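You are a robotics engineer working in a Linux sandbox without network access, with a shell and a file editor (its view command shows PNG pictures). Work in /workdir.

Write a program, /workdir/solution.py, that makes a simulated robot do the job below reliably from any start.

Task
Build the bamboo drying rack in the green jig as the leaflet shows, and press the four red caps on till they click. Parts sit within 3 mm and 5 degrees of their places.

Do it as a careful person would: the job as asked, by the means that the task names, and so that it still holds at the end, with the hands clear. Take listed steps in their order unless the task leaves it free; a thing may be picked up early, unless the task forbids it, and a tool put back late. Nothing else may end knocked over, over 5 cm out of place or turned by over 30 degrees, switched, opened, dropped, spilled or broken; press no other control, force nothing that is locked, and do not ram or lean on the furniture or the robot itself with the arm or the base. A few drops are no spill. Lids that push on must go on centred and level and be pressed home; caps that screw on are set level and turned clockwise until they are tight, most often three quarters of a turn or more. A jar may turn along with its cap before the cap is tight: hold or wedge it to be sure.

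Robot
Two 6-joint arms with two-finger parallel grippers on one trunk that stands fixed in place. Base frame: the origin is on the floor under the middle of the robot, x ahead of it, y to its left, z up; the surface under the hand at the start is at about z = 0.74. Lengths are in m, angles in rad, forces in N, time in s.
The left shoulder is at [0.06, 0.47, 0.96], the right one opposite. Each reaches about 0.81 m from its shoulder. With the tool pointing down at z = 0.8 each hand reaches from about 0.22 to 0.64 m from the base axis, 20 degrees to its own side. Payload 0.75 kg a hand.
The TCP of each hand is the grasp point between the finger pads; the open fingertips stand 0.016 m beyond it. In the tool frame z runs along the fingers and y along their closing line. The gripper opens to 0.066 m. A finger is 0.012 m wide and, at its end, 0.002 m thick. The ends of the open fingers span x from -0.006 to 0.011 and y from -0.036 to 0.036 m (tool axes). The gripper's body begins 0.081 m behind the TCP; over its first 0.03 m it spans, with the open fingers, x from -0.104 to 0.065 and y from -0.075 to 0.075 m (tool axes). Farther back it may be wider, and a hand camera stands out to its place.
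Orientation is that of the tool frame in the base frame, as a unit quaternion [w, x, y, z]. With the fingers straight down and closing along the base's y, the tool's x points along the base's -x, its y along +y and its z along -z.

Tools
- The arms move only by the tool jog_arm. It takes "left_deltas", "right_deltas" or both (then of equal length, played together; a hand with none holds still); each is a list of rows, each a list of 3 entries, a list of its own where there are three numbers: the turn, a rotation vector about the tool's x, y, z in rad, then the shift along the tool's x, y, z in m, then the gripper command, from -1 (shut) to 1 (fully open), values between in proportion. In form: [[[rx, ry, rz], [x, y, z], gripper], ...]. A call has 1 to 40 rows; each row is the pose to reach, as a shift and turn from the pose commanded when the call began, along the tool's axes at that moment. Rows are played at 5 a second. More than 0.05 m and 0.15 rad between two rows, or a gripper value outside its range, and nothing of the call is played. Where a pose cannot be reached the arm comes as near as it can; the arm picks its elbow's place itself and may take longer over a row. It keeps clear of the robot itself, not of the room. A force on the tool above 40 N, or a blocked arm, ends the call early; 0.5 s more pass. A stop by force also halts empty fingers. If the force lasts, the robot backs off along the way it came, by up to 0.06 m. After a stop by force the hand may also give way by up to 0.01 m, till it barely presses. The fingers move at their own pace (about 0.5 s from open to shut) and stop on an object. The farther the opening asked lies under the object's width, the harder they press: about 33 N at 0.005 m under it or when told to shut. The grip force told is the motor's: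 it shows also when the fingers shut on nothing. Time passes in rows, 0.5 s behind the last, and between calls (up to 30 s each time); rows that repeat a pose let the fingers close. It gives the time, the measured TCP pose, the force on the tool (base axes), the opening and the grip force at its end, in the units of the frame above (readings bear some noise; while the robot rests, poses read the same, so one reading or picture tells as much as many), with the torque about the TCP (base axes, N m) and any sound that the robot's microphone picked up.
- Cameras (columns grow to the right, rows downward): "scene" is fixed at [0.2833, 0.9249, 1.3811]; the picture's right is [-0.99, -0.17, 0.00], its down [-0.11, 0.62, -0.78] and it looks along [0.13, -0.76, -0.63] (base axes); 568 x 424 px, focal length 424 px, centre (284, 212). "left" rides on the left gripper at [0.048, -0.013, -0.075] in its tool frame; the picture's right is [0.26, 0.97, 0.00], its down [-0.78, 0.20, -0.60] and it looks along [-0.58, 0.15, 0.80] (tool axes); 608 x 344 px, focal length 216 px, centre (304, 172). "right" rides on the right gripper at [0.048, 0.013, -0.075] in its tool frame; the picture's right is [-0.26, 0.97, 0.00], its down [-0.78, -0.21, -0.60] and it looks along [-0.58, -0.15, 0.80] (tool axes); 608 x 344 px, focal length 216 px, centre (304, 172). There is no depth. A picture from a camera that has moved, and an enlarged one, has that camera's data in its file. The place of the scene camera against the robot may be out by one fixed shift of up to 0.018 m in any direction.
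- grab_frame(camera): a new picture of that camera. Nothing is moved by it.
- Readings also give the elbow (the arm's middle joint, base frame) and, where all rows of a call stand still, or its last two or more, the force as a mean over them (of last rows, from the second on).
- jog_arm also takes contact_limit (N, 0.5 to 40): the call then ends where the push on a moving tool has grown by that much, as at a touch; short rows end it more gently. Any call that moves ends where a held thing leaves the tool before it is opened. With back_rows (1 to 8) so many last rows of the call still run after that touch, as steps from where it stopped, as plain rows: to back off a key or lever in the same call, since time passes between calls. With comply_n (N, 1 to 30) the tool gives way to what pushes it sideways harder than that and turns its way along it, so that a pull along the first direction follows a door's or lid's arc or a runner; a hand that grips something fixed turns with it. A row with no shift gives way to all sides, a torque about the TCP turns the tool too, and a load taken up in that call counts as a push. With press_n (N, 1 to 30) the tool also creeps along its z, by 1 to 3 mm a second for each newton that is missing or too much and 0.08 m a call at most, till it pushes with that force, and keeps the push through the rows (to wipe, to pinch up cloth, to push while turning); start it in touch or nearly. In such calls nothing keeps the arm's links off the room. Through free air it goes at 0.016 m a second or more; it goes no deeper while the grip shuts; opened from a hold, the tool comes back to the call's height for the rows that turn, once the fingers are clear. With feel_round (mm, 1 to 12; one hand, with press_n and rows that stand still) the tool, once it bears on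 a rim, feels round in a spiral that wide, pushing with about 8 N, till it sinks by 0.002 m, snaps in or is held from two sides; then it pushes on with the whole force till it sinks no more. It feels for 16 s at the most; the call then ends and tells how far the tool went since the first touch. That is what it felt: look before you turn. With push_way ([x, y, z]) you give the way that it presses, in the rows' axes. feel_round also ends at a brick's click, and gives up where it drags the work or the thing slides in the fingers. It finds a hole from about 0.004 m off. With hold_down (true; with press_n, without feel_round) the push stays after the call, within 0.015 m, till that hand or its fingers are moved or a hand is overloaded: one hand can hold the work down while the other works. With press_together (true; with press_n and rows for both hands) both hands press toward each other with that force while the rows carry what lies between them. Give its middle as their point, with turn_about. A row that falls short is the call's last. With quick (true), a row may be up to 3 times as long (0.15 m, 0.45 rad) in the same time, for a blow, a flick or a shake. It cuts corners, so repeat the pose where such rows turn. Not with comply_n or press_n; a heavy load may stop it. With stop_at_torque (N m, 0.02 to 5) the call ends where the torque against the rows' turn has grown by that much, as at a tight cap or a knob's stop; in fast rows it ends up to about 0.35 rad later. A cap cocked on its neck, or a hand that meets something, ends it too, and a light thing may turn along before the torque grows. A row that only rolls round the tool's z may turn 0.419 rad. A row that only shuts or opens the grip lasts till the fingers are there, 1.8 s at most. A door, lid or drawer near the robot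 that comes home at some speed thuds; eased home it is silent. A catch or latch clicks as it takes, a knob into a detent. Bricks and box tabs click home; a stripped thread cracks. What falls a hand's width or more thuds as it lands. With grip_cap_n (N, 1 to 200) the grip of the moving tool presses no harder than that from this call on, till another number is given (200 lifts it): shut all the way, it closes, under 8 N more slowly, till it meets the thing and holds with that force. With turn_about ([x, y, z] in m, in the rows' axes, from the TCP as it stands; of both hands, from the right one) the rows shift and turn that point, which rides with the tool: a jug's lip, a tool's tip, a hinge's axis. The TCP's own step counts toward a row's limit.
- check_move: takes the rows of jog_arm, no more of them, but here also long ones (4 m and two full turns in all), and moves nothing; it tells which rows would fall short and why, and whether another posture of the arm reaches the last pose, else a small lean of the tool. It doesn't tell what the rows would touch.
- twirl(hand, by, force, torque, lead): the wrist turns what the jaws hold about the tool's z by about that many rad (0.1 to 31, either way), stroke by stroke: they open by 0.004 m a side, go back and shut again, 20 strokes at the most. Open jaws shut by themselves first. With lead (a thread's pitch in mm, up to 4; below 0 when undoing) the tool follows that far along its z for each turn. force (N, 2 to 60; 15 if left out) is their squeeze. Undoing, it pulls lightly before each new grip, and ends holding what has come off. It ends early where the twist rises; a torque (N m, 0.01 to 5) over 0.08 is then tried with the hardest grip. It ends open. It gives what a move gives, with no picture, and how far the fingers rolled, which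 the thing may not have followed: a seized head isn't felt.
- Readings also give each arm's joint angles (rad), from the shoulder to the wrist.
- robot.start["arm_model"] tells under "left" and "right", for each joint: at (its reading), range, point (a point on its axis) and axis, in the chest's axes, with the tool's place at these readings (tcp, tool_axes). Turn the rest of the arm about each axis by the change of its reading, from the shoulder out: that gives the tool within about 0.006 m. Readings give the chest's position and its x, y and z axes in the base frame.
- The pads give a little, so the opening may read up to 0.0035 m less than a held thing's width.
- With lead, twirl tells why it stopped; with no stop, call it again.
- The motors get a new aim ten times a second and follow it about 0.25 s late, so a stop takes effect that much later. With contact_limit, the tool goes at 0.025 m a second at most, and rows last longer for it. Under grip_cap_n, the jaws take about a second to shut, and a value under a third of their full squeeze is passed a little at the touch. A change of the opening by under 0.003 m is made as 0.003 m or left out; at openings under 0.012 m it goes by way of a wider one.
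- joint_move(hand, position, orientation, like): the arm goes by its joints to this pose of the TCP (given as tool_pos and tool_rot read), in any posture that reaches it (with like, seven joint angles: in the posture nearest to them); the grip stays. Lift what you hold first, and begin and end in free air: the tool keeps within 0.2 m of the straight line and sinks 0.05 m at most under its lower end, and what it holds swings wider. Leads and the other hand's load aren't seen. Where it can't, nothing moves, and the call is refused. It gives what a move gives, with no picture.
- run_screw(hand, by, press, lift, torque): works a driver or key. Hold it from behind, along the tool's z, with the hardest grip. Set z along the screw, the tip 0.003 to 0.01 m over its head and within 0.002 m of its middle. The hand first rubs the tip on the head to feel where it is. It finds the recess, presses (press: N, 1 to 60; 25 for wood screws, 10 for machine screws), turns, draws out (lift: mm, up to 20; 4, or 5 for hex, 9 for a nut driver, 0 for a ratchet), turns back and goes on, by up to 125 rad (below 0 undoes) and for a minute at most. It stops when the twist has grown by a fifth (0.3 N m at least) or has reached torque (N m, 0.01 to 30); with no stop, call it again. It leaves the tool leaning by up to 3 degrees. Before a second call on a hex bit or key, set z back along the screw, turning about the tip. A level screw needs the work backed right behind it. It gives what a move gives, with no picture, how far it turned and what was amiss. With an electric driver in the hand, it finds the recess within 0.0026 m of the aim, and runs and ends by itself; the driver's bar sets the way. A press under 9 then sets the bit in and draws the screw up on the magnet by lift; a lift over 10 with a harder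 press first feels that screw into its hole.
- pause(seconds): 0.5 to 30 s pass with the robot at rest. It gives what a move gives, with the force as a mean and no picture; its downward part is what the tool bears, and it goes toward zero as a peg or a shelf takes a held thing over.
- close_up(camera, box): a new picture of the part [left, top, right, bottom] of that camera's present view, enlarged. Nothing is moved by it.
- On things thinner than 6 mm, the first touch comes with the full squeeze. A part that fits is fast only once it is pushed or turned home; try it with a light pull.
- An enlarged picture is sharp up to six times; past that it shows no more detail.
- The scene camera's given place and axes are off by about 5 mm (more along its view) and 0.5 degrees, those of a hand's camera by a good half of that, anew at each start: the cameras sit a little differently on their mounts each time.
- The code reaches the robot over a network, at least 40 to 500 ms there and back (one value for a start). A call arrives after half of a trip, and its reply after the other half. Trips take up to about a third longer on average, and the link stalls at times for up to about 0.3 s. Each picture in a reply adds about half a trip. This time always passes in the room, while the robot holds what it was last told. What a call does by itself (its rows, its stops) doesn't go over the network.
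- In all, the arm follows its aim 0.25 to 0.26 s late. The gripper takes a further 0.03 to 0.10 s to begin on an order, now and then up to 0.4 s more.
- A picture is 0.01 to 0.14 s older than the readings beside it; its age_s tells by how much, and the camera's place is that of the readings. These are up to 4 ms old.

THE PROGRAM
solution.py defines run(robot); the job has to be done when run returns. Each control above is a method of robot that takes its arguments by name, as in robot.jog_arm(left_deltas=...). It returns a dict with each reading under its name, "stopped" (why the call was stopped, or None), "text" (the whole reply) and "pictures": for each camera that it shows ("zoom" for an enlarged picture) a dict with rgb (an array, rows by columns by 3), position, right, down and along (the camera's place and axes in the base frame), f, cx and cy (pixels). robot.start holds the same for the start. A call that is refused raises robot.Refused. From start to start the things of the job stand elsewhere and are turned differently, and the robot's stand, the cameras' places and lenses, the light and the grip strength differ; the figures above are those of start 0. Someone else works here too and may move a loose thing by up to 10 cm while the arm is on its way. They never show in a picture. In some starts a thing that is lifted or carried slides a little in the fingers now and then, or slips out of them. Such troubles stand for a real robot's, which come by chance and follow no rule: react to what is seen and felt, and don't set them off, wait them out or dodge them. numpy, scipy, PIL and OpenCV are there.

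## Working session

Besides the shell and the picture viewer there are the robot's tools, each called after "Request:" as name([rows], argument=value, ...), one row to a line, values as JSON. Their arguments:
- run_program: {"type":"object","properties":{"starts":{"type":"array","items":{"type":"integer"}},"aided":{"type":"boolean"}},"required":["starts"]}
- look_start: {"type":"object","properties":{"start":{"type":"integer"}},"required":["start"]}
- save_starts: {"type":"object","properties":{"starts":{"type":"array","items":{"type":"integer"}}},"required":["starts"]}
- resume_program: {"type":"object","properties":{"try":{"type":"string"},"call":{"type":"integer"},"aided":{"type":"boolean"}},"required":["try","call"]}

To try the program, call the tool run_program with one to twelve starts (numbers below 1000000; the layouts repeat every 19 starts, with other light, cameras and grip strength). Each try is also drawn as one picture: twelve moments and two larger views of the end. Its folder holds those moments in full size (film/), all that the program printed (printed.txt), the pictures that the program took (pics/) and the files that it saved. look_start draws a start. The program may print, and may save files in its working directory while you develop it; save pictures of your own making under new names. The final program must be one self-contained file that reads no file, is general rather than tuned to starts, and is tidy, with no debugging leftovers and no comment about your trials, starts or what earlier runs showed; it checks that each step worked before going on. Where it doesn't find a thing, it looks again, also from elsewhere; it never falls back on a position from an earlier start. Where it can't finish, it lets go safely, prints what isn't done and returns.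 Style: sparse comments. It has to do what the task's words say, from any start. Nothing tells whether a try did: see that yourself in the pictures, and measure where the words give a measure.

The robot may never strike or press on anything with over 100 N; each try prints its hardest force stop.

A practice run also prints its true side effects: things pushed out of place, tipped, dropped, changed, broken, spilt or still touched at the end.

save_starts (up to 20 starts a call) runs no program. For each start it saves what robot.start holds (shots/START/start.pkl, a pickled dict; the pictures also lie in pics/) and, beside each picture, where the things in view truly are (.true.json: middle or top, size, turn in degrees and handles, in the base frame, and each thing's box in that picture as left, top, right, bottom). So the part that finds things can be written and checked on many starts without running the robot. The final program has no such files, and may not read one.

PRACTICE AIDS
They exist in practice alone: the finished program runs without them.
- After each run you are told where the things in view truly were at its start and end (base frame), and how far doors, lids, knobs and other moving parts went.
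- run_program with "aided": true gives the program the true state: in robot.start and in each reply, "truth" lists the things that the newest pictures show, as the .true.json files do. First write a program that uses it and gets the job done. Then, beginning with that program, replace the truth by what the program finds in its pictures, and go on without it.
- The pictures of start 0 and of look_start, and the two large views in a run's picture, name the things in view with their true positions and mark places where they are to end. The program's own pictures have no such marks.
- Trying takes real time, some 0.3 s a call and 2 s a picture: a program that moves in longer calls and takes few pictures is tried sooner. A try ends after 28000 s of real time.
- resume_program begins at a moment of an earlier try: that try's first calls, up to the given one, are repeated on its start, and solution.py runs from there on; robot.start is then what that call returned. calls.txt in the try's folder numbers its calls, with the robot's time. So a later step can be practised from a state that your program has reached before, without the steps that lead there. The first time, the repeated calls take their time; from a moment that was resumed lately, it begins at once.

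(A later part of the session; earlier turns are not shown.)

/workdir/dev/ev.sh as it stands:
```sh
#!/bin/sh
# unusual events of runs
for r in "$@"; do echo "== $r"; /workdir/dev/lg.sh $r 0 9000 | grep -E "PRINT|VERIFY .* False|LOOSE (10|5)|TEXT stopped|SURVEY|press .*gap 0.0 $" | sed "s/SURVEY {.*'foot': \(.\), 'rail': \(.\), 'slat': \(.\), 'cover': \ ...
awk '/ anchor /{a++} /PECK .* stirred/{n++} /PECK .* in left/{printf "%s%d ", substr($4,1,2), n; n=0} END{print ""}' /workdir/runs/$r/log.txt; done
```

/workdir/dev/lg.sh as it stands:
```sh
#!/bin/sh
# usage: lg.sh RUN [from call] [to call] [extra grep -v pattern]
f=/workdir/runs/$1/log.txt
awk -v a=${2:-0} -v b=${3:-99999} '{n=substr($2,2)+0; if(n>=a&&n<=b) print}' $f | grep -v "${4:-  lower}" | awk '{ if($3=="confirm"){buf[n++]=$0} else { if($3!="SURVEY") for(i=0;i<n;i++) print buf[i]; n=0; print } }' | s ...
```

Request:
run_program(starts=[98,117,120,123,129,134], aided=true)

```text
start 98: the program ran to its end; ended at 1564 s after 1122 calls; force stops 0; side effects: none; picture: runs/048_start98/film.png
truly, at the start (base frame, m): dowelled foot middle [0.596, 0.17, 0.767], turned 180.0 degrees; notched rail middle [0.474, 0.316, 0.748], turned -7.0 degrees; green cover strip middle [0.436, 0.432, 0.756], turned 4.0 degrees; dowelled foot middle [0.61, -0.051, 0.767], turned 34.0 degrees; notched rail middle [0.405, 0.377, 0.748], turned 1.0 degrees; green cover strip middle [0.404, 0.532, 0.744], turned 0.0 degrees; bamboo slat middle [0.397, -0.097, 0.756], turned 2.0 degrees; bamboo slat middle [0.405, -0.146, 0.756], turned 0.0 degrees; bamboo slat middle [0.429, -0.201, 0.756], turned -5.0 degrees; bamboo slat middle [0.392, -0.266, 0.756], turned -1.0 degrees; bamboo slat middle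 [0.405, -0.308, 0.756], turned 0.0 degrees; dowel cap middle [0.533, -0.328, 0.749], turned -180.0 degrees; dowel cap middle [0.327, -0.367, 0.749], turned -70.0 degrees; dowel cap middle [0.571, -0.195, 0.749], turned 135.0 degrees; dowel cap middle [0.427, -0.351, 0.749], turned 98.0 degrees; red cracker pack middle [0.36, -0.425, 0.75], turned -2.0 degrees
truly, at the end (base frame, m): dowelled foot middle [0.411, -0.008, 0.779], turned -90.0 degrees; notched rail middle [0.485, 0.115, 0.778], turned -90.0 degrees; green cover strip middle [0.484, 0.115, 0.79], turned -90.0 degrees; dowelled foot middle [0.409, 0.237, 0.779], turned 90.0 degrees; notched rail middle [0.335, 0.115, 0.778], turned -90.0 degrees; green cover strip middle [0.335, 0.114, 0.79], turned -90.0 degrees; bamboo slat middle [0.41, 0.199, 0.782], turned 0.0 degrees; bamboo slat middle [0.41, 0.157, 0.782], turned 0.0 degrees; bamboo slat middle [0.411, 0.115, 0.782], turned 0.0 degrees; bamboo slat middle [0.41, 0.073, 0.782], turned -180.0 degrees; bamboo slat middle [0.41, 0.031, 0.782], turned 0.0 degrees; dowel cap middle [0.486, -0.008, 0.803], turned -175.0 degrees; dowel cap middle [0.336, -0.008, 0.803], turned -72.0 degrees; dowel cap middle [0.484, 0.237, 0.803], turned 177.0 degrees; dowel cap middle [0.334, 0.237, 0.803], turned 160.0 degrees; yellow cracker pack middle [0.36, -0.515, 0.75], turned 2.0 degrees
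1564 The rack is built.
cpu 103

start 117: the program ran to its end; ended at 1737 s after 1135 calls; force stops 0; side effects: none; picture: runs/048_start117/film.png
truly, at the start (base frame, m): dowelled foot middle [0.596, 0.17, 0.767], turned 180.0 degrees; notched rail middle [0.474, 0.316, 0.748], turned -7.0 degrees; green cover strip middle [0.436, 0.432, 0.756], turned 4.0 degrees; dowelled foot middle [0.61, -0.051, 0.767], turned 34.0 degrees; notched rail middle [0.405, 0.377, 0.748], turned 1.0 degrees; green cover strip middle [0.404, 0.532, 0.744], turned 0.0 degrees; bamboo slat middle [0.397, -0.097, 0.756], turned 2.0 degrees; bamboo slat middle [0.405, -0.146, 0.756], turned 0.0 degrees; bamboo slat middle [0.429, -0.201, 0.756], turned -5.0 degrees; bamboo slat middle [0.392, -0.266, 0.756], turned -1.0 degrees; bamboo slat middle [0.405, -0.308, 0.756], turned 0.0 degrees; dowel cap middle [0.533, -0.328, 0.749], turned -180.0 degrees; dowel cap middle [0.327, -0.367, 0.749], turned -70.0 degrees; dowel cap middle [0.571, -0.195, 0.749], turned 135.0 degrees; dowel cap middle [0.427, -0.351, 0.749], turned 98.0 degrees; red cracker pack middle [0.36, -0.425, 0.75], turned -2.0 degrees
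truly, at the end (base frame, m): dowelled foot middle [0.41, -0.006, 0.779], turned -90.0 degrees; notched rail middle [0.508, 0.117, 0.772], turned -79.0 degrees; green cover strip middle [0.436, 0.432, 0.756], turned 4.0 degrees; dowelled foot middle [0.411, 0.237, 0.779], turned 90.0 degrees; notched rail middle [0.485, 0.115, 0.787], turned -90.0 degrees; green cover strip middle [0.404, 0.532, 0.744], turned 0.0 degrees; bamboo slat middle [0.397, -0.097, 0.756], turned 2.0 degrees; bamboo slat middle [0.405, -0.146, 0.756], turned 0.0 degrees; bamboo slat middle [0.429, -0.201, 0.756], turned -5.0 degrees; bamboo slat middle [0.392, -0.266, 0.756], turned -1.0 degrees; bamboo slat middle [0.405, -0.308, 0.756], turned 0.0 degrees; dowel cap middle [0.533, -0.328, 0.749], turned -180.0 degrees; dowel cap middle [0.327, -0.367, 0.749], turned -70.0 degrees; dowel cap middle [0.571, -0.195, 0.749], turned 135.0 degrees; dowel cap middle [0.427, -0.351, 0.749], turned 98.0 degrees; yellow cracker pack middle [0.36, -0.515, 0.75], turned 2.0 degrees
585 Trouble: a rail is not where it was expected.
883 Trouble: a rail did not go in.
1110 Trouble: a rail did not go in.
1341 Trouble: a rail did not go in.
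1546 Trouble: a rail is not where it was expected.
1727 Stopped: no rail was found.
1736 Not in place: rail, rail, slat, slat, slat, slat, slat, cover, cover, cap, cap, cap, cap.
cpu 205

start 120: the program ran to its end; ended at 1474 s after 1091 calls; force stops 0; side effects: none; picture: runs/048_start120/film.png
truly, at the start (base frame, m): dowelled foot middle [0.51, 0.135, 0.767], turned 10.0 degrees; notched rail middle [0.394, 0.365, 0.748], turned 0.0 degrees; green cover strip middle [0.415, 0.469, 0.756], turned 1.0 degrees; dowelled foot middle [0.601, 0.265, 0.767], turned 165.0 degrees; notched rail middle [0.383, 0.417, 0.748], turned 1.0 degrees; green cover strip middle [0.419, 0.538, 0.756], turned 11.0 degrees; bamboo slat middle [0.399, -0.028, 0.754], turned -3.0 degrees; bamboo slat middle [0.36, -0.077, 0.756], turned -2.0 degrees; bamboo slat middle [0.469, -0.154, 0.752], turned 3.0 degrees; bamboo slat middle [0.359, -0.216, 0.756], turned -1.0 degrees; bamboo slat middle [0.438, -0.287, 0.752], turned -4.0 degrees; dowel cap middle [0.619, -0.077, 0.749], turned 89.0 degrees; dowel cap middle [0.492, -0.225, 0.749], turned -139.0 degrees; dowel cap middle [0.61, 0.075, 0.749], turned -43.0 degrees; dowel cap middle [0.627, -0.026, 0.749], turned 143.0 degrees; red cracker pack middle [0.31, -0.375, 0.75], turned -2.0 degrees
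truly, at the end (base frame, m): dowelled foot middle [0.359, 0.042, 0.779], turned 90.0 degrees; notched rail middle [0.285, 0.164, 0.778], turned -90.0 degrees; green cover strip middle [0.285, 0.164, 0.79], turned -90.0 degrees; dowelled foot middle [0.359, 0.287, 0.779], turned -90.0 degrees; notched rail middle [0.435, 0.164, 0.778], turned -90.0 degrees; green cover strip middle [0.434, 0.164, 0.79], turned -90.0 degrees; bamboo slat middle [0.359, 0.248, 0.782], turned 0.0 degrees; bamboo slat middle [0.359, 0.207, 0.782], turned 0.0 degrees; bamboo slat middle [0.359, 0.164, 0.782], turned 0.0 degrees; bamboo slat middle [0.36, 0.123, 0.782], turned 0.0 degrees; bamboo slat middle [0.36, 0.08, 0.782], turned 0.0 degrees; dowel cap middle [0.284, 0.042, 0.803], turned 95.0 degrees; dowel cap middle [0.434, 0.042, 0.803], turned -77.0 degrees; dowel cap middle [0.434, 0.287, 0.803], turned -85.0 degrees; dowel cap middle [0.284, 0.287, 0.803], turned -118.0 degrees; yellow cracker pack middle [0.31, -0.465, 0.75], turned 2.0 degrees
1474 The rack is built.
cpu 99

start 123: the program ran to its end; ended at 1656 s after 1221 calls; force stops 0; side effects: none; picture: runs/048_start123/film.png
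truly, at the start (base frame, m): dowelled foot middle [0.618, 0.14, 0.767], turned 21.0 degrees; notched rail middle [0.494, 0.33, 0.748], turned -1.0 degrees; green cover strip middle [0.435, 0.437, 0.756], turned 0.0 degrees; dowelled foot middle [0.618, -0.098, 0.767], turned 18.0 degrees; notched rail middle [0.453, 0.39, 0.748], turned 3.0 degrees; green cover strip middle [0.436, 0.485, 0.756], turned 4.0 degrees; bamboo slat middle [0.385, -0.09, 0.756], turned -1.0 degrees; bamboo slat middle [0.408, -0.146, 0.756], turned 1.0 degrees; bamboo slat middle [0.408, -0.201, 0.756], turned 1.0 degrees; bamboo slat middle [0.403, -0.254, 0.756], turned 4.0 degrees; bamboo slat middle [0.463, -0.307, 0.756], turned 4.0 degrees; dowel cap middle [0.666, -0.322, 0.749], turned -45.0 degrees; dowel cap middle [0.543, 0.113, 0.749], turned 81.0 degrees; dowel cap middle [0.544, -0.225, 0.749], turned 40.0 degrees; dowel cap middle [0.626, -0.261, 0.749], turned 19.0 degrees; red cracker pack middle [0.36, -0.425, 0.75], turned -2.0 degrees
truly, at the end (base frame, m): dowelled foot middle [0.409, -0.008, 0.779], turned 90.0 degrees; notched rail middle [0.335, 0.115, 0.778], turned -90.0 degrees; green cover strip middle [0.335, 0.115, 0.79], turned -90.0 degrees; dowelled foot middle [0.409, 0.237, 0.779], turned 90.0 degrees; notched rail middle [0.484, 0.115, 0.778], turned -90.0 degrees; green cover strip middle [0.484, 0.114, 0.79], turned -90.0 degrees; bamboo slat middle [0.41, 0.198, 0.782], turned 0.0 degrees; bamboo slat middle [0.41, 0.157, 0.782], turned 0.0 degrees; bamboo slat middle [0.409, 0.114, 0.782], turned 0.0 degrees; bamboo slat middle [0.409, 0.072, 0.782], turned 180.0 degrees; bamboo slat middle [0.409, 0.031, 0.782], turned 0.0 degrees;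 dowel cap middle [0.334, -0.008, 0.803], turned 0.0 degrees; dowel cap middle [0.484, 0.237, 0.803], turned 47.0 degrees; dowel cap middle [0.334, 0.237, 0.803], turned 102.0 degrees; dowel cap middle [0.484, -0.008, 0.803], turned 75.0 degrees; yellow cracker pack middle [0.36, -0.515, 0.75], turned 2.0 degrees
1656 The rack is built.
cpu 112

start 129: the program ran to its end; ended at 1593 s after 1092 calls; force stops 0; side effects: none; picture: runs/048_start129/film.png
truly, at the start (base frame, m): dowelled foot middle [0.603, 0.366, 0.767], turned 162.0 degrees; notched rail middle [0.441, 0.52, 0.748], turned 6.0 degrees; green cover strip middle [0.436, 0.641, 0.756], turned -3.0 degrees; dowelled foot middle [0.607, 0.035, 0.767], turned -5.0 degrees; notched rail middle [0.458, 0.588, 0.748], turned 1.0 degrees; green cover strip middle [0.44, 0.727, 0.75], turned 0.0 degrees; bamboo slat middle [0.398, 0.113, 0.756], turned -5.0 degrees; bamboo slat middle [0.415, 0.051, 0.756], turned 0.0 degrees; bamboo slat middle [0.413, 0.003, 0.756], turned 2.0 degrees; bamboo slat middle [0.408, -0.065, 0.756], turned 2.0 degrees; bamboo slat middle [0.379, -0.125, 0.756], turned -6.0 degrees; dowel cap middle [0.557, 0.132, 0.749], turned 35.0 degrees; dowel cap middle [0.513, -0.167, 0.749], turned 14.0 degrees; dowel cap middle [0.707, 0.145, 0.749], turned 84.0 degrees; dowel cap middle [0.546, 0.054, 0.749], turned -53.0 degrees; red cracker pack middle [0.36, -0.225, 0.75], turned -2.0 degrees
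truly, at the end (base frame, m): dowelled foot middle [0.41, 0.192, 0.779], turned 90.0 degrees; notched rail middle [0.485, 0.314, 0.778], turned -90.0 degrees; green cover strip middle [0.485, 0.314, 0.79], turned -89.0 degrees; dowelled foot middle [0.409, 0.436, 0.779], turned -90.0 degrees; notched rail middle [0.335, 0.314, 0.778], turned -90.0 degrees; green cover strip middle [0.334, 0.314, 0.79], turned -90.0 degrees; bamboo slat middle [0.411, 0.398, 0.782], turned 0.0 degrees; bamboo slat middle [0.41, 0.356, 0.782], turned 0.0 degrees; bamboo slat middle [0.411, 0.315, 0.782], turned 0.0 degrees; bamboo slat middle [0.411, 0.273, 0.782], turned 0.0 degrees; bamboo slat middle [0.412, 0.231, 0.782], turned 0.0 degrees; dowel cap middle [0.334, 0.437, 0.803], turned 129.0 degrees; dowel cap middle [0.335, 0.192, 0.803], turned 104.0 degrees; dowel cap middle [0.485, 0.192, 0.803], turned 112.0 degrees; dowel cap middle [0.484, 0.436, 0.803], turned -2.0 degrees; noodle cracker box right front ear middle [0.324, -0.466, 0.741], turned to -0.0 degrees (shut 90.0, open 0.0)
truly, parts that move: noodle cracker box right front ear turns from 90 (shut) to 0 (open) degrees: -0 at the start, -0 to -0 on the way, -0 at the end; noodle cracker box right side turns from 90 (shut) to 0 (open) degrees: 0 at the start, 0 to 0 on the way, 0 at the end; noodle cracker box front wall turns from 90 (shut) to 0 (open) degrees: -0 at the start, -0 to -0 on the way, -0 at the end
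165 Trouble: a cap is out of reach.
1117 Trouble: a cap has been moved.
1593 The rack is built.
cpu 127

start 134: the program ran to its end; ended at 1930 s after 1260 calls; force stops 0; side effects: none; picture: runs/048_start134/film.png
truly, at the start (base frame, m): dowelled foot middle [0.644, 0.194, 0.767], turned -27.0 degrees; notched rail middle [0.428, 0.322, 0.748], turned -1.0 degrees; green cover strip middle [0.435, 0.437, 0.756], turned 0.0 degrees; dowelled foot middle [0.591, -0.06, 0.767], turned -33.0 degrees; notched rail middle [0.498, 0.378, 0.748], turned 3.0 degrees; green cover strip middle [0.537, 0.509, 0.755], turned -8.0 degrees; bamboo slat middle [0.392, -0.093, 0.756], turned 4.0 degrees; bamboo slat middle [0.405, -0.143, 0.756], turned 1.0 degrees; bamboo slat middle [0.366, -0.195, 0.756], turned -2.0 degrees; bamboo slat middle [0.401, -0.249, 0.756], turned 7.0 degrees; bamboo slat middle [0.405, -0.308, 0.756], turned -1.0 degrees; dowel cap middle [0.527, -0.181, 0.749], turned 7.0 degrees; dowel cap middle [0.583, -0.253, 0.749], turned -42.0 degrees; dowel cap middle [0.55, -0.296, 0.749], turned -140.0 degrees; dowel cap middle [0.643, -0.18, 0.749], turned -42.0 degrees; red cracker pack middle [0.36, -0.425, 0.75], turned -2.0 degrees
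truly, at the end (base frame, m): dowelled foot middle [0.409, 0.237, 0.779], turned -90.0 degrees; notched rail middle [0.335, 0.115, 0.778], turned -90.0 degrees; green cover strip middle [0.485, 0.115, 0.79], turned -90.0 degrees; dowelled foot middle [0.41, -0.007, 0.779], turned -90.0 degrees; notched rail middle [0.485, 0.115, 0.778], turned -90.0 degrees; green cover strip middle [0.334, 0.114, 0.79], turned -90.0 degrees; bamboo slat middle [0.41, 0.199, 0.782], turned 0.0 degrees; bamboo slat middle [0.41, 0.157, 0.782], turned 0.0 degrees; bamboo slat middle [0.41, 0.115, 0.782], turned 0.0 degrees; bamboo slat middle [0.41, 0.073, 0.782], turned 0.0 degrees; bamboo slat middle [0.41, 0.031, 0.782], turned 0.0 degrees; dowel cap middle [0.484, 0.238, 0.803], turned 39.0 degrees; dowel cap middle [0.335, -0.007, 0.803], turned 15.0 degrees; dowel cap middle [0.485, -0.007, 0.803], turned -81.0 degrees; dowel cap middle [0.334, 0.237, 0.803], turned 49.0 degrees; yellow cracker pack middle [0.36, -0.515, 0.75], turned 2.0 degrees
1185 Trouble: the right arm stopped.
1930 The rack is built.
cpu 114
```

```bash
cd /workdir; dev/ev.sh 048_start{98,117,120,123,129,134}; grep -v "  lower\|hollow\|  slide\|adjust" runs/048_start117/log.txt | awk '$1>300 && $1<900' | cut -c1-200
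```

```text
== 048_start98
#85 SURVEY 22524 | #707 VERIFY slat False [1.4 1.1 0.5] yaw -0.4 | #1122 PRINT The rack is built. | 
ra6 ra3 sl6 sl2 sl2 sl1 sl4 co2 co3 ca2 ca3 ca2 ca1 
== 048_start117
#79 SURVEY 22524 | #144 LOOSE 5 fit 198 [3.2 8.8 -4.3] share 0.87 n 126 | #263 VERIFY rail False [1.4 0.1 -3.6] yaw -179.9 | #267 VERIFY rail False [1.1 -0. -3.9] yaw -179.8 | #377 VERIFY rail False [1.6 -0.4 0.1] yaw -179.9 | #381 PRINT Trouble: a rail is not where it was expected. | #417 SURVEY 11524 | #583 PRINT Trouble: a rail did not go in. | #631 SURVEY 01524 | #742 PRINT Trouble: a rail did not go in. | #790 SURVEY 01524 | #905 PRINT Trouble: a rail did not go in. | #953 SURVEY 01524 | #1037 PRINT Trouble: a rail is not where it was expected. | #1071 SURVEY 00524 | #1097 SURVEY 00524 | #1134 SURVEY 00524 | #1134 PRINT Stopped: no rail was found. | #1135 PRINT Not in place: rail, rail, slat, slat, slat, slat, slat, cover, cover, cap, cap, cap, cap | 
ra2 ra1 ra3 ra2 ra2 ra2 ra3 ra1 ra1 ra4 ra2 ra1 ra1 ra3 
== 048_start120
#79 SURVEY 22524 | #165 VERIFY foot False [1.3 0.3 4.2] yaw -179.9 | #169 VERIFY foot False [1.2 0.3 4. ] yaw -179.9 | #629 LOOSE 5 fit 467 [0.9 0.1 -0.2] share 0.90 n 92 | #693 VERIFY slat False [-1. 0.2 0.1] yaw 0.4 | #697 VERIFY slat False [-1. 0.2 0.1] yaw 0.3 | #1091 PRINT The rack is built. | 
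ra2 ra3 sl1 sl1 sl1 sl1 sl1 co1 co2 ca2 ca3 ca4 ca2 
== 048_start123
#80 SURVEY 22524 | #149 LOOSE 5 fit 203 [1.1 -4.8 -7.3] share 0.91 n 177 | #212 VERIFY foot False [-3.7 -0.8 2.6] yaw 0.0 | #216 VERIFY foot False [-3.5 -0.9 1.9] yaw -0.1 | #404 VERIFY slat False [-1.5 -1.8 0.2] yaw -0.1 | #408 VERIFY slat False [-1.5 -1.8 0.2] yaw -0.1 | #446 VERIFY slat False [2.3 0.3 0.1] yaw -0.1 | #450 VERIFY slat False [2.3 -0.1 0.1] yaw -0.1 | #714 VERIFY slat False [0.1 4.2 4.8] yaw 179.5 | #858 VERIFY slat False [2.2 0.3 0.5] yaw -0.6 | #1221 PRINT The rack is built. | 
ra1 ra2 sl1 sl2 sl1 sl1 sl2 sl2 co1 co1 ca2 ca2 ca4 ca2 
== 048_start129
#81 SURVEY 22524 | #93 PRINT Trouble: a cap is out of reach. | #156 LOOSE 5 fit 162 [0.1 -2.6 -1.2] share 0.80 n 142 | #768 PRINT Trouble: a cap has been moved. | #805 SURVEY 00004 | #1067 VERIFY slat False [2. -0.4 0.2] yaw -0.2 | #1079 VERIFY slat False [2. -0.5 0.2] yaw -0.2 | #1092 PRINT The rack is built. | 
ra4 ra1 sl1 sl1 sl1 sl1 sl1 co2 co1 ca3 ca6 ca1 ca5 
== 048_start134
#82 SURVEY 22524 | #718 VERIFY slat False [-3.5 -1.2 -0.2] yaw -0.0 | #723 VERIFY slat False [-3.4 -0.8 0.2] yaw 0.1 | #780 TEXT stopped in row 7 (right hand): the held thing left the tool;  | #780 PRINT Trouble: the right arm stopped. | #819 SURVEY 00124 | #1260 PRINT The rack is built. | 
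ra6 ra2 sl1 sl1 sl1 sl1 sl1 co1 co1 ca2 ca3 ca1 ca3 
 303.0 #180 picked foot gap 23.2
 309.8 #184 in_hand fit 253 [ 0.4 -0.2  0.8] mm [-0.4  0.1 -0. ] deg share 0.82 n 74
 309.8 #184    try 1 fit 254 [ 0.4 -0.3  1.6] mm [-0.7 -0.3 -0. ] deg share 0.85 n 77
 311.7 #186 in_hand fit 255 [ 0.7 -0.4  1.3] mm [-0.7 -0.3 -0.1] deg share 0.82 n 75
 311.7 #186    try 1 fit 256 [ 0.4 -0.4  1.4] mm [-0.7 -0.3 -0.1] deg share 0.82 n 74
 311.7 #186 anchor [-1.9 -0.3  0. ] mm [-0. -0. -0.] deg
 328.7 #200 seated foot [1.1 0.3 0.4] yaw -0.1 roll -0.3 pitch 0.0 lag -1.7
 340.2 #207 confirm foot fit 261 [412.8 238.5 752.3] yaw -0.0 roll -0.3 pitch 0.1 share 0.80 shown 1.00 colour 0.59
 340.2 #207 VERIFY foot True [-0.2  0.8  0.2] yaw -0.0 roll -0.1 pitch 0.0
 350.5 #211 confirm rail fit 269 [476.5 316.8 739.5] yaw -7.3 roll 0.0 pitch -0.0 share 0.75 shown 1.00 colour 0.75
 350.5 #211 WAY direct rail [476.5 316.8 739.5] yaw -7.3 roll 0.0 pitch -0.0 left cost 0.1 lean 5 at [-22.    0.   19.5] open 0.044 -> [487.7 116.4 769.4] yaw -90.0 roll 0.0 pitch 0.0
 356.5 #213 pregrasp fit 276 [-0.4  0.  -1.2] mm [-0.  -0.1 -0. ] deg share 0.82 shown 0.00 colour 0.77
 356.5 #213 slid 0.82/203 > 0.74/257 @-27 fit 279
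 367.2 #224 pregrasp fit 299 [-0.7 -0.4 -1. ] mm [0.6 0.1 0.1] deg share 0.83 shown 0.00 colour 0.73
 367.2 #224 slid 0.83/302 > 0.74/354 @40 fit 305
 370.3 #225 picked rail gap 23.5
 377.5 #229 in_hand fit 322 [-0.9  0.1 -0.5] mm [-0.5  0.4 -0.4] deg share 0.64 n 96
 377.5 #229    try 1 fit 323 [ 0.3  0.5 -1.9] mm [-0.5  3.1  0.3] deg share 0.68 n 97
 377.5 #229    try 10 fit 324 [ 0.4  0.5 -2. ] mm [-1.1  3.1  0.4] deg share 0.65 n 94
 377.5 #229    try 10 fit 325 [ 0.5  0.5 -2.2] mm [-1.2  3.   0.4] deg share 0.66 n 95
 377.5 #229    try 10 fit 326 [ 0.4  0.5 -2. ] mm [-1.2  3.1  0.4] deg share 0.65 n 93
 380.2 #231 in_hand fit 327 [-0.9  0.1 -0.5] mm [-0.4  0.4 -0.4] deg share 0.72 n 109
 380.2 #231    try 1 fit 328 [-0.9  0.1 -0.5] mm [-0.4  0.4 -0.3] deg share 0.73 n 110
 380.2 #231    try 10 fit 329 [-0.9  0.1 -0.5] mm [-0.5  0.4 -0.4] deg share 0.73 n 110
 380.2 #231    try 10 fit 330 [-0.9  0.1 -0.5] mm [-0.4  0.4 -0.3] deg share 0.73 n 110
 380.2 #231    try 10 fit 331 [-0.9  0.1 -0.5] mm [-0.4  0.4 -0.3] deg share 0.73 n 110
 380.2 #231 anchor [ 0.2  0.  -0.2] mm [-0. -0. -0.] deg
 393.1 #242 PECK rail stirred left -2.9
 395.6 #243 PECK rail stirred left -6.1
 395.6 #244 in_hand fit 333 [-0.9  0.1 -0.4] mm [-0.4  0.4 -0.3] deg share 0.65 n 95
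 395.6 #244    try 1 fit 334 [-0.9  0.1 -0.4] mm [-0.4  0.5 -0.3] deg share 0.64 n 93
 395.6 #244    try 10 fit 335 [-1.   0.1 -0.4] mm [-0.6  0.5 -0.3] deg share 0.65 n 95
 395.6 #244    try 10 fit 336 [-1.9  0.3 -1.6] mm [-0.8  2.7  0.2] deg share 0.62 n 88
 395.6 #244    try 10 fit 337 [ 1.6  0.3 -2.1] mm [-0.4  0.9 -0.3] deg share 0.64 n 91
 395.6 #244 PECK rail high end left -5.3
 406.9 #255 PECK rail in left 0.0
 408.2 #256 seated rail [ 0.3 -0.8  0.1] yaw -0.2 roll -0.2 pitch 0.2 lag -1.7
 421.6 #263 confirm rail fit 341 [487.8 116.7 769.5] yaw -89.8 roll 0.3 pitch 0.1 share 0.49 shown 1.00 colour 0.65
 421.6 #263 confirm rail fit 353 [487.7 117.2 765.8] yaw -89.9 roll 0.3 pitch -1.8 share 0.51 shown 1.00 colour 0.66
 421.6 #263 VERIFY rail False [ 1.4  0.1 -3.6] yaw -179.9 roll 0.3 pitch -1.8
 436.0 #267 confirm rail fit 363 [487.9 116.9 765.5] yaw -89.8 roll 0.9 pitch -1.7 share 0.51 shown 1.00 colour 0.68
 436.0 #267 VERIFY rail False [ 1.1 -0.  -3.9] yaw -179.8 roll 0.9 pitch -1.7
 436.0 #267 WAY direct rail [487.9 116.9 765.5] yaw -89.8 roll 0.9 pitch -1.7 left cost 0.2 lean 10 at [-23.1   0.   19.8] open 0.044 -> [487.7 116.4 769.4] yaw -90.0 roll 0.0 pitch 0.0
 446.3 #269 pregrasp fit 366 [ 0.4  0.7 -0.1] mm [0.1 0.1 0.1] deg share 0.46 shown 0.00 colour 0.55
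 446.3 #269 slid 0.46/105 > 0.50/118 @39 fit 372
 457.5 #280 pregrasp fit 389 [-0.4 -0.3  2.4] mm [ 0.  -0.3 -0.1] deg share 0.58 shown 0.03 colour 0.69
 457.5 #280 slid 0.58/142 > 0.70/145 @-43 fit 396
 461.4 #281 picked rail gap 23.5
 465.5 #285 in_hand fit 412 [0.4 0.6 1.6] mm [0.1 0.7 0.2] deg share 0.59 n 86
 465.5 #285    try 1 fit 413 [0.2 0.6 1.8] mm [0.1 0.8 0.3] deg share 0.59 n 86
 465.5 #285    try 10 fit 414 [0.1 0.7 1.9] mm [0.4 0.9 0.3] deg share 0.59 n 85
 465.5 #285    try 10 fit 415 [-0.7  0.8  1.3] mm [0.4 2.5 0.7] deg share 0.63 n 88
 465.5 #285    try 10 fit 416 [0.1 0.7 1.9] mm [0.7 0.9 0.3] deg share 0.58 n 83
 468.2 #287 in_hand fit 417 [0.4 0.6 1.6] mm [0.2 0.7 0.2] deg share 0.61 n 89
 468.2 #287    try 1 fit 418 [0.2 0.6 1.8] mm [0.3 0.9 0.2] deg share 0.60 n 87
 468.2 #287    try 10 fit 419 [0.1 0.7 2.1] mm [1.1 1.  0.4] deg share 0.59 n 85
 468.2 #287    try 10 fit 420 [-0.6  0.8  1.3] mm [0.7 2.4 0.7] deg share 0.62 n 86
 468.2 #287    try 10 fit 421 [1.2 0.3 3.1] mm [ 0.8 -1.5 -0.4] deg share 0.68 n 99
 468.2 #287 anchor [ 0.3 -0.  -0.3] mm [-0. -0. -0.] deg
 478.2 #295 PECK rail stirred left -8.0
 478.2 #296 in_hand fit 423 [-0.3  0.8  0.9] mm [0.3 0.2 0.1] deg share 0.63 n 82
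 478.2 #296    try 1 fit 424 [0.5 0.5 2.2] mm [-0.  -0.1  0.1] deg share 0.62 n 85
 478.2 #296    try 10 fit 425 [-0.4  0.8  1.6] mm [-0.3  1.4  0.6] deg share 0.58 n 79
 478.2 #296    try 10 fit 426 [-0.2  0.9  1.5] mm [-0.2  1.4  0.6] deg share 0.60 n 81
 478.2 #296    try 10 fit 427 [0.3 0.5 2.3] mm [-0.1 -0.   0.2] deg share 0.59 n 82
 478.2 #296 PECK rail high end left -8.8
 484.1 #301 PECK rail in left 16.6
 503.4 #321 in_hand fit 428 [0.3 0.7 0.9] mm [-0.4  0.1  0. ] deg share 0.58 n 83
 503.4 #321    try 1 fit 429 [0.7 0.5 2.8] mm [-0.6 -1.3 -0. ] deg share 0.59 n 88
 503.4 #321    try 10 fit 430 [0.6 0.4 3. ] mm [-0.8 -1.2 -0. ] deg share 0.61 n 92
 503.4 #321    try 10 fit 431 [-0.4  0.6  2.1] mm [-0.2  0.9  0.4] deg share 0.67 n 96
 503.4 #321    try 10 fit 432 [1.5 0.1 4.3] mm [-0.5 -3.7 -0.6] deg share 0.71 n 104
 503.4 #321 anchor [ 0.3  0.  -0.3] mm [-0. -0. -0.] deg
 514.2 #330 PECK rail stirred left -2.7
 516.7 #331 PECK rail stirred left -5.4
 516.7 #332 in_hand fit 434 [-0.4  0.7  1.1] mm [-0.2  0.3 -0.1] deg share 0.58 n 77
 516.7 #332    try 1 fit 435 [-0.1 -0.   4.4] mm [-0.3 -1.8 -0.4] deg share 0.65 n 89
 516.7 #332 LOOSE 1 fit 435 [-0.1 -0.   4.4] mm [-0.3 -1.8 -0.4] deg share 0.65 n 89
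 516.7 #332    try 10 fit 436 [-0.2 -0.1  4.6] mm [-0.5 -1.6 -0.4] deg share 0.64 n 89
 516.7 #332    try 10 fit 437 [-4.1  0.6  1.7] mm [-0.2  1.2  0.2] deg share 0.53 n 72
 516.7 #332    try 10 fit 438 [-0.2 -0.1  4.6] mm [-0.6 -1.6 -0.4] deg share 0.64 n 89
 516.7 #332 PECK rail high end left -0.1
 520.0 #333 PECK rail stirred left -10.7
 520.0 #334 in_hand fit 439 [0.  0.1 0.6] mm [-0.1 -0.8 -0.3] deg share 0.65 n 93
 520.0 #334    try 1 fit 440 [0.3 0.1 0.7] mm [-0.2 -1.4 -0.3] deg share 0.66 n 92
 520.0 #334    try 10 fit 441 [0.4 0.1 0.7] mm [-0.2 -1.6 -0.4] deg share 0.65 n 90
 520.0 #334    try 10 fit 442 [-0.4  0.3 -0.5] mm [-0.7  0.6  0.1] deg share 0.63 n 91
 520.0 #334    try 10 fit 443 [-0.4  0.3 -0.5] mm [-0.8  0.6  0.1] deg share 0.64 n 92
 520.0 #334 PECK rail high end left -3.2
 524.9 #338 PECK rail in left 19.0
 536.5 #350 in_hand fit 444 [-0.   0.3 -0.5] mm [-0.6 -0.9  0.1] deg share 0.53 n 74
 536.5 #350    try 1 fit 445 [1.  0.4 0.7] mm [-0.9 -3.6 -0. ] deg share 0.62 n 89
 536.5 #350 LOOSE 1 fit 445 [1.  0.4 0.7] mm [-0.9 -3.6 -0. ] deg share 0.62 n 89
 536.5 #350    try 10 fit 446 [1.  0.4 0.7] mm [-1.2 -3.6 -0. ] deg share 0.59 n 85
 536.5 #350    try 10 fit 447 [1.  0.4 0.6] mm [-1.2 -3.6  0. ] deg share 0.59 n 84
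 536.5 #350    try 10 fit 448 [ 0.5  0.6 -0.4] mm [-1.3 -2.1  0.3] deg share 0.60 n 85
 536.5 #350 anchor [ 0.3  0.  -0.3] mm [-0. -0. -0.] deg
 544.5 #356 PECK rail stirred left -4.0
 544.5 #357 in_hand fit 450 [ 0.1 -0.   1. ] mm [-0.4 -0.5 -0.5] deg share 0.67 n 95
 544.5 #357    try 1 fit 451 [0.2 0.  0.9] mm [-0.4 -0.5 -0.5] deg share 0.69 n 98
 544.5 #357    try 10 fit 452 [ 0.1 -0.1  1. ] mm [-0.6 -0.5 -0.5] deg share 0.68 n 96
 544.5 #357    try 10 fit 453 [-0.3  0.3 -0.7] mm [-1.   1.7  0. ] deg share 0.64 n 92
 544.5 #357    try 10 fit 454 [ 0.1 -0.   1. ] mm [-0.6 -0.5 -0.5] deg share 0.69 n 98
 544.5 #357 PECK rail high end left -1.9
 547.7 #358 PECK rail stirred left -7.7
 547.7 #359 in_hand fit 455 [0.4 0.1 0.7] mm [-0.4 -0.4 -0.4] deg share 0.64 n 92
 547.7 #359    try 1 fit 456 [-0.4  0.4 -0.5] mm [-0.6  1.7  0. ] deg share 0.68 n 90
 547.7 #359    try 10 fit 457 [-0.3  0.3 -0.6] mm [-0.8  1.6  0. ] deg share 0.67 n 89
 547.7 #359    try 10 fit 458 [-0.5  0.3 -0.4] mm [-0.9  1.7  0.1] deg share 0.66 n 89
 547.7 #359    try 10 fit 459 [-0.3  0.3 -0.5] mm [-0.9  1.6  0. ] deg share 0.66 n 89
 547.7 #359 PECK rail high end left -6.8
 558.4 #369 PECK rail in left 3.6
 559.7 #370 seated rail [ 0.1 -0.4  3.6] yaw -0.0 roll -0.1 pitch -0.0 lag -2.0
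 572.8 #377 confirm rail fit 467 [488.3 117.4 769.5] yaw -89.9 roll 0.4 pitch -3.1 share 0.51 shown 1.00 colour 0.68
 572.8 #377 VERIFY rail False [ 1.6 -0.4  0.1] yaw -179.9 roll 0.4 pitch -3.1
 584.9 #381 confirm rail fit 472 [489.5 118.4 770.9] yaw -90.0 roll 0.0 pitch -0.2 share 0.45 shown 0.97 colour 0.68
 584.9 #381 confirm rail fit 480 [488.3 117.3 769.2] yaw -89.9 roll 0.4 pitch -3.1 share 0.46 shown 1.00 colour 0.65
 584.9 #381 PRINT Trouble: a rail is not where it was expected.
 611.1 #389 confirm foot fit 495 [413.9  -6.1 751.5] yaw 0.0 roll 0.0 pitch -0.0 share 0.79 shown 0.85 colour 0.09
 611.1 #389 VERIFY foot True [1.4 0.  0. ] yaw 0.0 roll -0.0 pitch 0.0
 611.1 #389 confirm foot fit 506 [415.  237.8 751.7] yaw -0.0 roll -17.2 pitch -2.3 share 0.21 shown 0.78 colour 0.48
 611.1 #389 confirm foot fit 514 [416.6 240.8 752.9] yaw -0.2 roll -10.0 pitch -1.6 share 0.26 shown 0.80 colour 0.57
 660.7 #417 confirm foot fit 518 [413.7 238.5 751.6] yaw 1.2 roll 0.1 pitch 0.0 share 0.30 shown 1.00 colour 0.24
 660.7 #417 confirm foot fit 527 [414.7 250.2 756.3] yaw -7.8 roll 0.1 pitch -0.0 share 0.71 shown 0.95 colour 0.46
 660.7 #417 confirm rail fit 533 [487.8 117.3 771.3] yaw 89.4 roll -0.5 pitch 0.1 share 0.35 shown 1.00 colour 0.55
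 660.7 #417 confirm rail fit 541 [407.9 379.9 739.4] yaw 1.1 roll 0.0 pitch -0.1 share 0.57 shown 1.00 colour 0.64
 660.7 #417 confirm rail fit 554 [487.7 117.9 768.7] yaw -90.4 roll 0.2 pitch -1.9 share 0.38 shown 1.00 colour 0.53
 660.7 #417 confirm slat fit 557 [ 408.7 -306.6  751.9] yaw -0.2 roll -0.0 pitch 0.1 share 1.00 shown 1.00 colour 0.94
 660.7 #417 confirm slat fit 558 [400.5 -95.  751.3] yaw 1.9 roll 0.2 pitch 0.1 share 0.97 shown 1.00 colour 0.96
 660.7 #417 confirm slat fit 559 [ 395.7 -264.7  751.4] yaw -1.1 roll -0.2 pitch 0.1 share 0.99 shown 1.00 colour 0.97
 660.7 #417 confirm slat fit 560 [ 432.2 -199.5  751.4] yaw -4.8 roll -0.1 pitch -0.1 share 0.95 shown 1.00 colour 0.97
 660.7 #417 confirm slat fit 561 [ 408.8 -144.4  751. ] yaw -0.0 roll 0.1 pitch 0.0 share 0.98 shown 1.00 colour 0.92
 660.7 #417 confirm cover fit 562 [406.5 533.2 739.6] yaw -0.0 roll 0.2 pitch -0.1 share 0.99 shown 1.00 colour 0.97
 660.7 #417 confirm cover fit 563 [438.4 433.4 750.2] yaw 4.2 roll 0.2 pitch 0.9 share 0.98 shown 1.00 colour 0.98
 660.7 #417 confirm cap fit 564 [ 330.7 -365.9  739.4] yaw -5.8 roll -0.0 pitch -0.0 share 0.99 shown 1.00 colour 0.99
 660.7 #417 confirm cap fit 565 [ 537.4 -326.9  739.4] yaw 1.2 roll -0.0 pitch 0.0 share 0.96 shown 1.00 colour 0.96
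 660.7 #417 confirm cap fit 566 [ 575.1 -193.7  740.6] yaw 2.7 roll 0.0 pitch 0.0 share 0.98 shown 1.00 colour 0.96
 660.7 #417 confirm cap fit 567 [ 430.4 -349.3  741.3] yaw 1.7 roll -0.0 pitch 0.0 share 0.86 shown 1.00 colour 0.94
 660.7 #417 SURVEY {'foot': 1, 'rail': 1, 'slat': 5, 'cover': 2, 'cap': 4}
 680.9 #421 confirm foot fit 574 [414.1 248.8 756.8] yaw -7.8 roll -0.2 pitch -0.0 share 0.76 shown 1.00 colour 0.47
 680.9 #421 WAY direct foot [414.1 248.8 756.8] yaw -7.8 roll -0.2 pitch -0.0 left cost 0.0 lean 0 at [ 0.  0. 19.] open 0.044 -> [412.9 237.8 751.4] yaw -0.0 roll 0.0 pitch 0.0
 686.6 #423 pregrasp fit 581 [ 1.  -0.2  1.3] mm [ 0.4 -0.1  0.1] deg share 0.67 shown 0.00 colour 0.99
 698.2 #435 pregrasp fit 604 [ 0.7 -0.   1.4] mm [ 0.3 -0.2  0. ] deg share 0.63 shown 0.00 colour 1.00
 701.1 #436 picked foot gap 23.2
 705.7 #440 in_hand fit 627 [0.6 0.3 1.5] mm [ 1.8  0.7 -1. ] deg share 0.52 n 43
 705.7 #440    try 1 fit 628 [0.2 0.1 0.4] mm [ 1.4  3.5 -1. ] deg share 0.67 n 56
 705.7 #440 LOOSE 1 fit 628 [0.2 0.1 0.4] mm [ 1.4  3.5 -1. ] deg share 0.67 n 56
 705.7 #440    try 10 fit 629 [16.7 -1.   0.4] mm [-1.4  3.1 -0.8] deg share 0.58 n 57
 705.7 #440    try 10 fit 630 [-2.4  0.  -0.8] mm [-0.5  5.6 -0.3] deg share 0.60 n 53
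 705.7 #440    try 10 fit 631 [18.5 -0.6 -1.4] mm [-0.8  4.3 -0.7] deg share 0.51 n 50
 708.0 #442 in_hand fit 632 [ 0.3  0.3 -0.1] mm [ 1.6  0.2 -0.8] deg share 0.74 n 60
 708.0 #442    try 1 fit 633 [ 0.7 -0.   0.7] mm [ 1.1 -0.4 -1. ] deg share 0.78 n 66
 708.0 #442    try 10 fit 634 [ 7.3  0.  -0.4] mm [ 0.7  0.3 -0.8] deg share 0.74 n 66
 708.0 #442    try 10 fit 635 [-25.1   0.4  -0.9] mm [-0.1  2.7  0.1] deg share 0.67 n 58
 708.0 #442    try 10 fit 636 [ 8.1  0.  -0.5] mm [ 0.7  0.4 -0.7] deg share 0.71 n 62
 708.0 #442 anchor [-0.6 -0.4 -0.2] mm [-0.1  0.   0. ] deg
 723.3 #454 seated foot [0.3 0.7 1.6] yaw -0.3 roll -0.3 pitch -0.2 lag -0.4
 734.5 #461 confirm foot fit 643 [412.3 238.5 753.3] yaw -0.2 roll -0.0 pitch 0.2 share 0.73 shown 1.00 colour 0.43
 734.5 #461 VERIFY foot True [-0.7  0.6  0.2] yaw -0.1 roll -0.0 pitch -0.0
 745.6 #465 confirm rail fit 649 [407.9 378.3 739.3] yaw 1.1 roll 0.2 pitch -0.1 share 0.74 shown 1.00 colour 0.76
 745.6 #465 WAY direct rail [407.9 378.3 739.3] yaw 1.1 roll 0.2 pitch -0.1 left cost 0.1 lean 5 at [-22.    0.   19.5] open 0.044 -> [488.2 116.1 769.4] yaw -89.5 roll 0.0 pitch 0.0
 751.3 #467 pregrasp fit 657 [-0.3 -0.  -0.6] mm [-0.3 -0.1 -0. ] deg share 0.72 shown 0.00 colour 0.76
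 751.3 #467 slid 0.72/179 > 0.56/211 @20 fit 659
 762.2 #478 pregrasp fit 680 [-0.5 -0.1 -0.5] mm [0.8 0.1 0.2] deg share 0.72 shown 0.00 colour 0.76
 762.2 #478 slid 0.72/288 > 0.65/289 @20 fit 682
 765.5 #479 picked rail gap 23.5
 772.6 #483 in_hand fit 703 [-1.3  0.1 -0.4] mm [-0.1  0.7 -0.4] deg share 0.66 n 97
 772.6 #483    try 1 fit 704 [-2.2  0.3 -1.3] mm [0.2 3.1 0.2] deg share 0.63 n 90
 772.6 #483    try 10 fit 705 [-2.3  0.5 -1.3] mm [0.8 3.1 0.2] deg share 0.61 n 87
 772.6 #483    try 10 fit 706 [-2.3  0.5 -1.3] mm [0.8 3.1 0.2] deg share 0.62 n 88
 772.6 #483    try 10 fit 707 [ 1.3  0.5 -2.1] mm [ 0.5  1.  -0.3] deg share 0.68 n 98
 775.3 #485 in_hand fit 708 [-1.3  0.1 -0.4] mm [ 0.1  0.7 -0.4] deg share 0.67 n 99
 775.3 #485    try 1 fit 709 [-1.3  0.2 -0.3] mm [ 0.1  0.8 -0.4] deg share 0.65 n 96
 775.3 #485    try 10 fit 710 [-1.4  0.2 -0.3] mm [ 0.2  0.8 -0.4] deg share 0.67 n 98
 775.3 #485    try 10 fit 711 [-1.3  0.2 -0.3] mm [ 0.1  0.7 -0.4] deg share 0.66 n 97
 775.3 #485    try 10 fit 712 [-1.3  0.2 -0.3] mm [ 0.2  0.8 -0.4] deg share 0.65 n 96
 775.3 #485 anchor [ 0.5  0.  -0.5] mm [-0. -0. -0.] deg
 785.3 #493 PECK rail stirred left -5.8
 785.3 #494 in_hand fit 714 [-0.7  0.6 -0.2] mm [ 0.3 -1.4  0. ] deg share 0.63 n 84
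 785.3 #494    try 1 fit 715 [0.  0.3 1. ] mm [ 0.4 -3.9 -0.4] deg share 0.63 n 89
 785.3 #494    try 10 fit 716 [0.  0.3 1. ] mm [ 0.6 -4.  -0.4] deg share 0.62 n 88
 785.3 #494    try 10 fit 717 [-0.6  0.6 -0.4] mm [ 0.4 -1.6 -0. ] deg share 0.63 n 86
 785.3 #494    try 10 fit 718 [0.8 0.6 0. ] mm [ 0.4 -0.9  0.1] deg share 0.54 n 72
 785.3 #494 PECK rail high end left -1.8
 788.6 #495 PECK rail stirred left -7.5
 788.6 #496 in_hand fit 719 [-0.9  0.7 -0.6] mm [-0.1 -1.1  0.2] deg share 0.62 n 85
 788.6 #496    try 1 fit 720 [0.  0.2 1.5] mm [ 0.5 -4.4 -0.6] deg share 0.65 n 94
 788.6 #496    try 10 fit 721 [0.1 0.2 1.6] mm [ 0.5 -4.9 -0.7] deg share 0.60 n 83
 788.6 #496    try 10 fit 722 [-1.4  1.1 -2.7] mm [-1.1  0.9  0.8] deg share 0.58 n 82
 788.6 #496    try 10 fit 723 [-0.7  0.4  0.9] mm [-0.4 -2.1  0.1] deg share 0.55 n 77
 788.6 #496 PECK rail high end left -5.3
 792.7 #499 PECK rail in left 26.2
 802.5 #509 in_hand fit 724 [-0.8  0.8 -0.3] mm [ 0.4 -1.3  0.3] deg share 0.58 n 83
 802.5 #509    try 1 fit 725 [-0.4  0.1  2.2] mm [-0.1 -5.  -0.5] deg share 0.64 n 89
 802.5 #509 LOOSE 1 fit 725 [-0.4  0.1  2.2] mm [-0.1 -5.  -0.5] deg share 0.64 n 89
 802.5 #509    try 10 fit 726 [-0.8  0.1  2.5] mm [-0.1 -4.7 -0.4] deg share 0.63 n 86
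 802.5 #509    try 10 fit 727 [-1.5  1.3 -1.8] mm [1.  0.9 0.9] deg share 0.55 n 81
 802.5 #509    try 10 fit 728 [-0.3  0.6  0.2] mm [ 0.3 -2.9 -0.1] deg share 0.63 n 90
 802.5 #509 anchor [ 0.  0. -0.] mm [-0. -0. -0.] deg
 812.5 #517 PECK rail stirred left 1.6
 815.0 #518 PECK rail stirred left -8.0
 815.0 #519 in_hand fit 730 [1.3 0.7 0.5] mm [-0.2 -0.2  0.7] deg share 0.56 n 75
 815.0 #519    try 1 fit 731 [2.1 0.6 0.2] mm [-0.5 -1.   0.3] deg share 0.58 n 75
 815.0 #519    try 10 fit 732 [2.2 0.7 0.1] mm [-0.5 -1.1  0.4] deg share 0.58 n 76
 815.0 #519    try 10 fit 733 [-2.2  0.6  0.5] mm [-0.  -2.2  0.1] deg share 0.47 n 60
 815.0 #519    try 10 fit 734 [2.2 0.7 0.1] mm [-0.5 -1.1  0.4] deg share 0.57 n 75
 815.0 #519 PECK rail high end left -7.2
 821.9 #525 PECK rail in left 12.2
 842.0 #546 in_hand fit 735 [-1.7  0.2  0. ] mm [ 0.5  0.8 -0.5] deg share 0.48 n 60
 842.0 #546    try 1 fit 736 [-3.   0.3 -0.9] mm [ 0.5  1.4 -0.4] deg share 0.50 n 62
 842.0 #546    try 10 fit 737 [-4.2  0.1  0.4] mm [ 0.1  2.1 -0.3] deg share 0.54 n 69
 842.0 #546    try 10 fit 738 [-4.2  0.1  0.4] mm [ 0.   2.1 -0.3] deg share 0.56 n 71
 842.0 #546    try 10 fit 739 [-4.6  0.   2.4] mm [ 0.3  1.  -0.3] deg share 0.50 n 63
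 842.0 #546 anchor [ 0.3  0.  -0.3] mm [-0. -0. -0.] deg
 851.1 #553 PECK rail stirred left -1.1
 853.6 #554 PECK rail stirred left -4.5
 853.6 #555 in_hand fit 741 [-2.   0.4  0.2] mm [ 0.5 -1.6 -0.3] deg share 0.48 n 68
 853.6 #555    try 1 fit 742 [-1.8  0.4 -0.2] mm [ 0.8 -1.8 -0.4] deg share 0.46 n 66
 853.6 #555    try 10 fit 743 [-2.6  0.1  0.8] mm [ 2.1 -1.5 -0.9] deg share 0.50 n 69
 853.6 #555    try 10 fit 744 [-4.5  0.3  0.2] mm [ 0.7  3.  -0.3] deg share 0.48 n 61
 853.6 #555    try 10 fit 745 [-1.9  0.1 -0.1] mm [ 1.4 -1.8 -0.9] deg share 0.50 n 68
 853.6 #555 PECK rail high end left -0.2
 857.0 #556 PECK rail stirred left -6.4
 857.0 #557 in_hand fit 746 [-2.4  0.1 -0.6] mm [ 1.   0.2 -0.8] deg share 0.42 n 59
 857.0 #557    try 1 fit 747 [-1.5  0.1 -0.4] mm [ 0.8 -2.  -0.7] deg share 0.42 n 59
 857.0 #557    try 10 fit 748 [-4.6  0.2  4.3] mm [ 2.  -0.4 -0.7] deg share 0.47 n 73
 857.0 #557    try 10 fit 749 [-4.9  0.1 -0.1] mm [ 0.1  4.1 -0.4] deg share 0.50 n 68
 857.0 #557    try 10 fit 750 [ 0.9 -0.1  4. ] mm [ 0.7  0.4 -0.6] deg share 0.40 n 58
 857.0 #557 PECK rail high end left -5.7
 863.7 #563 PECK rail in left 11.7
 883.3 #583 PRINT Trouble: a rail did not go in.
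```

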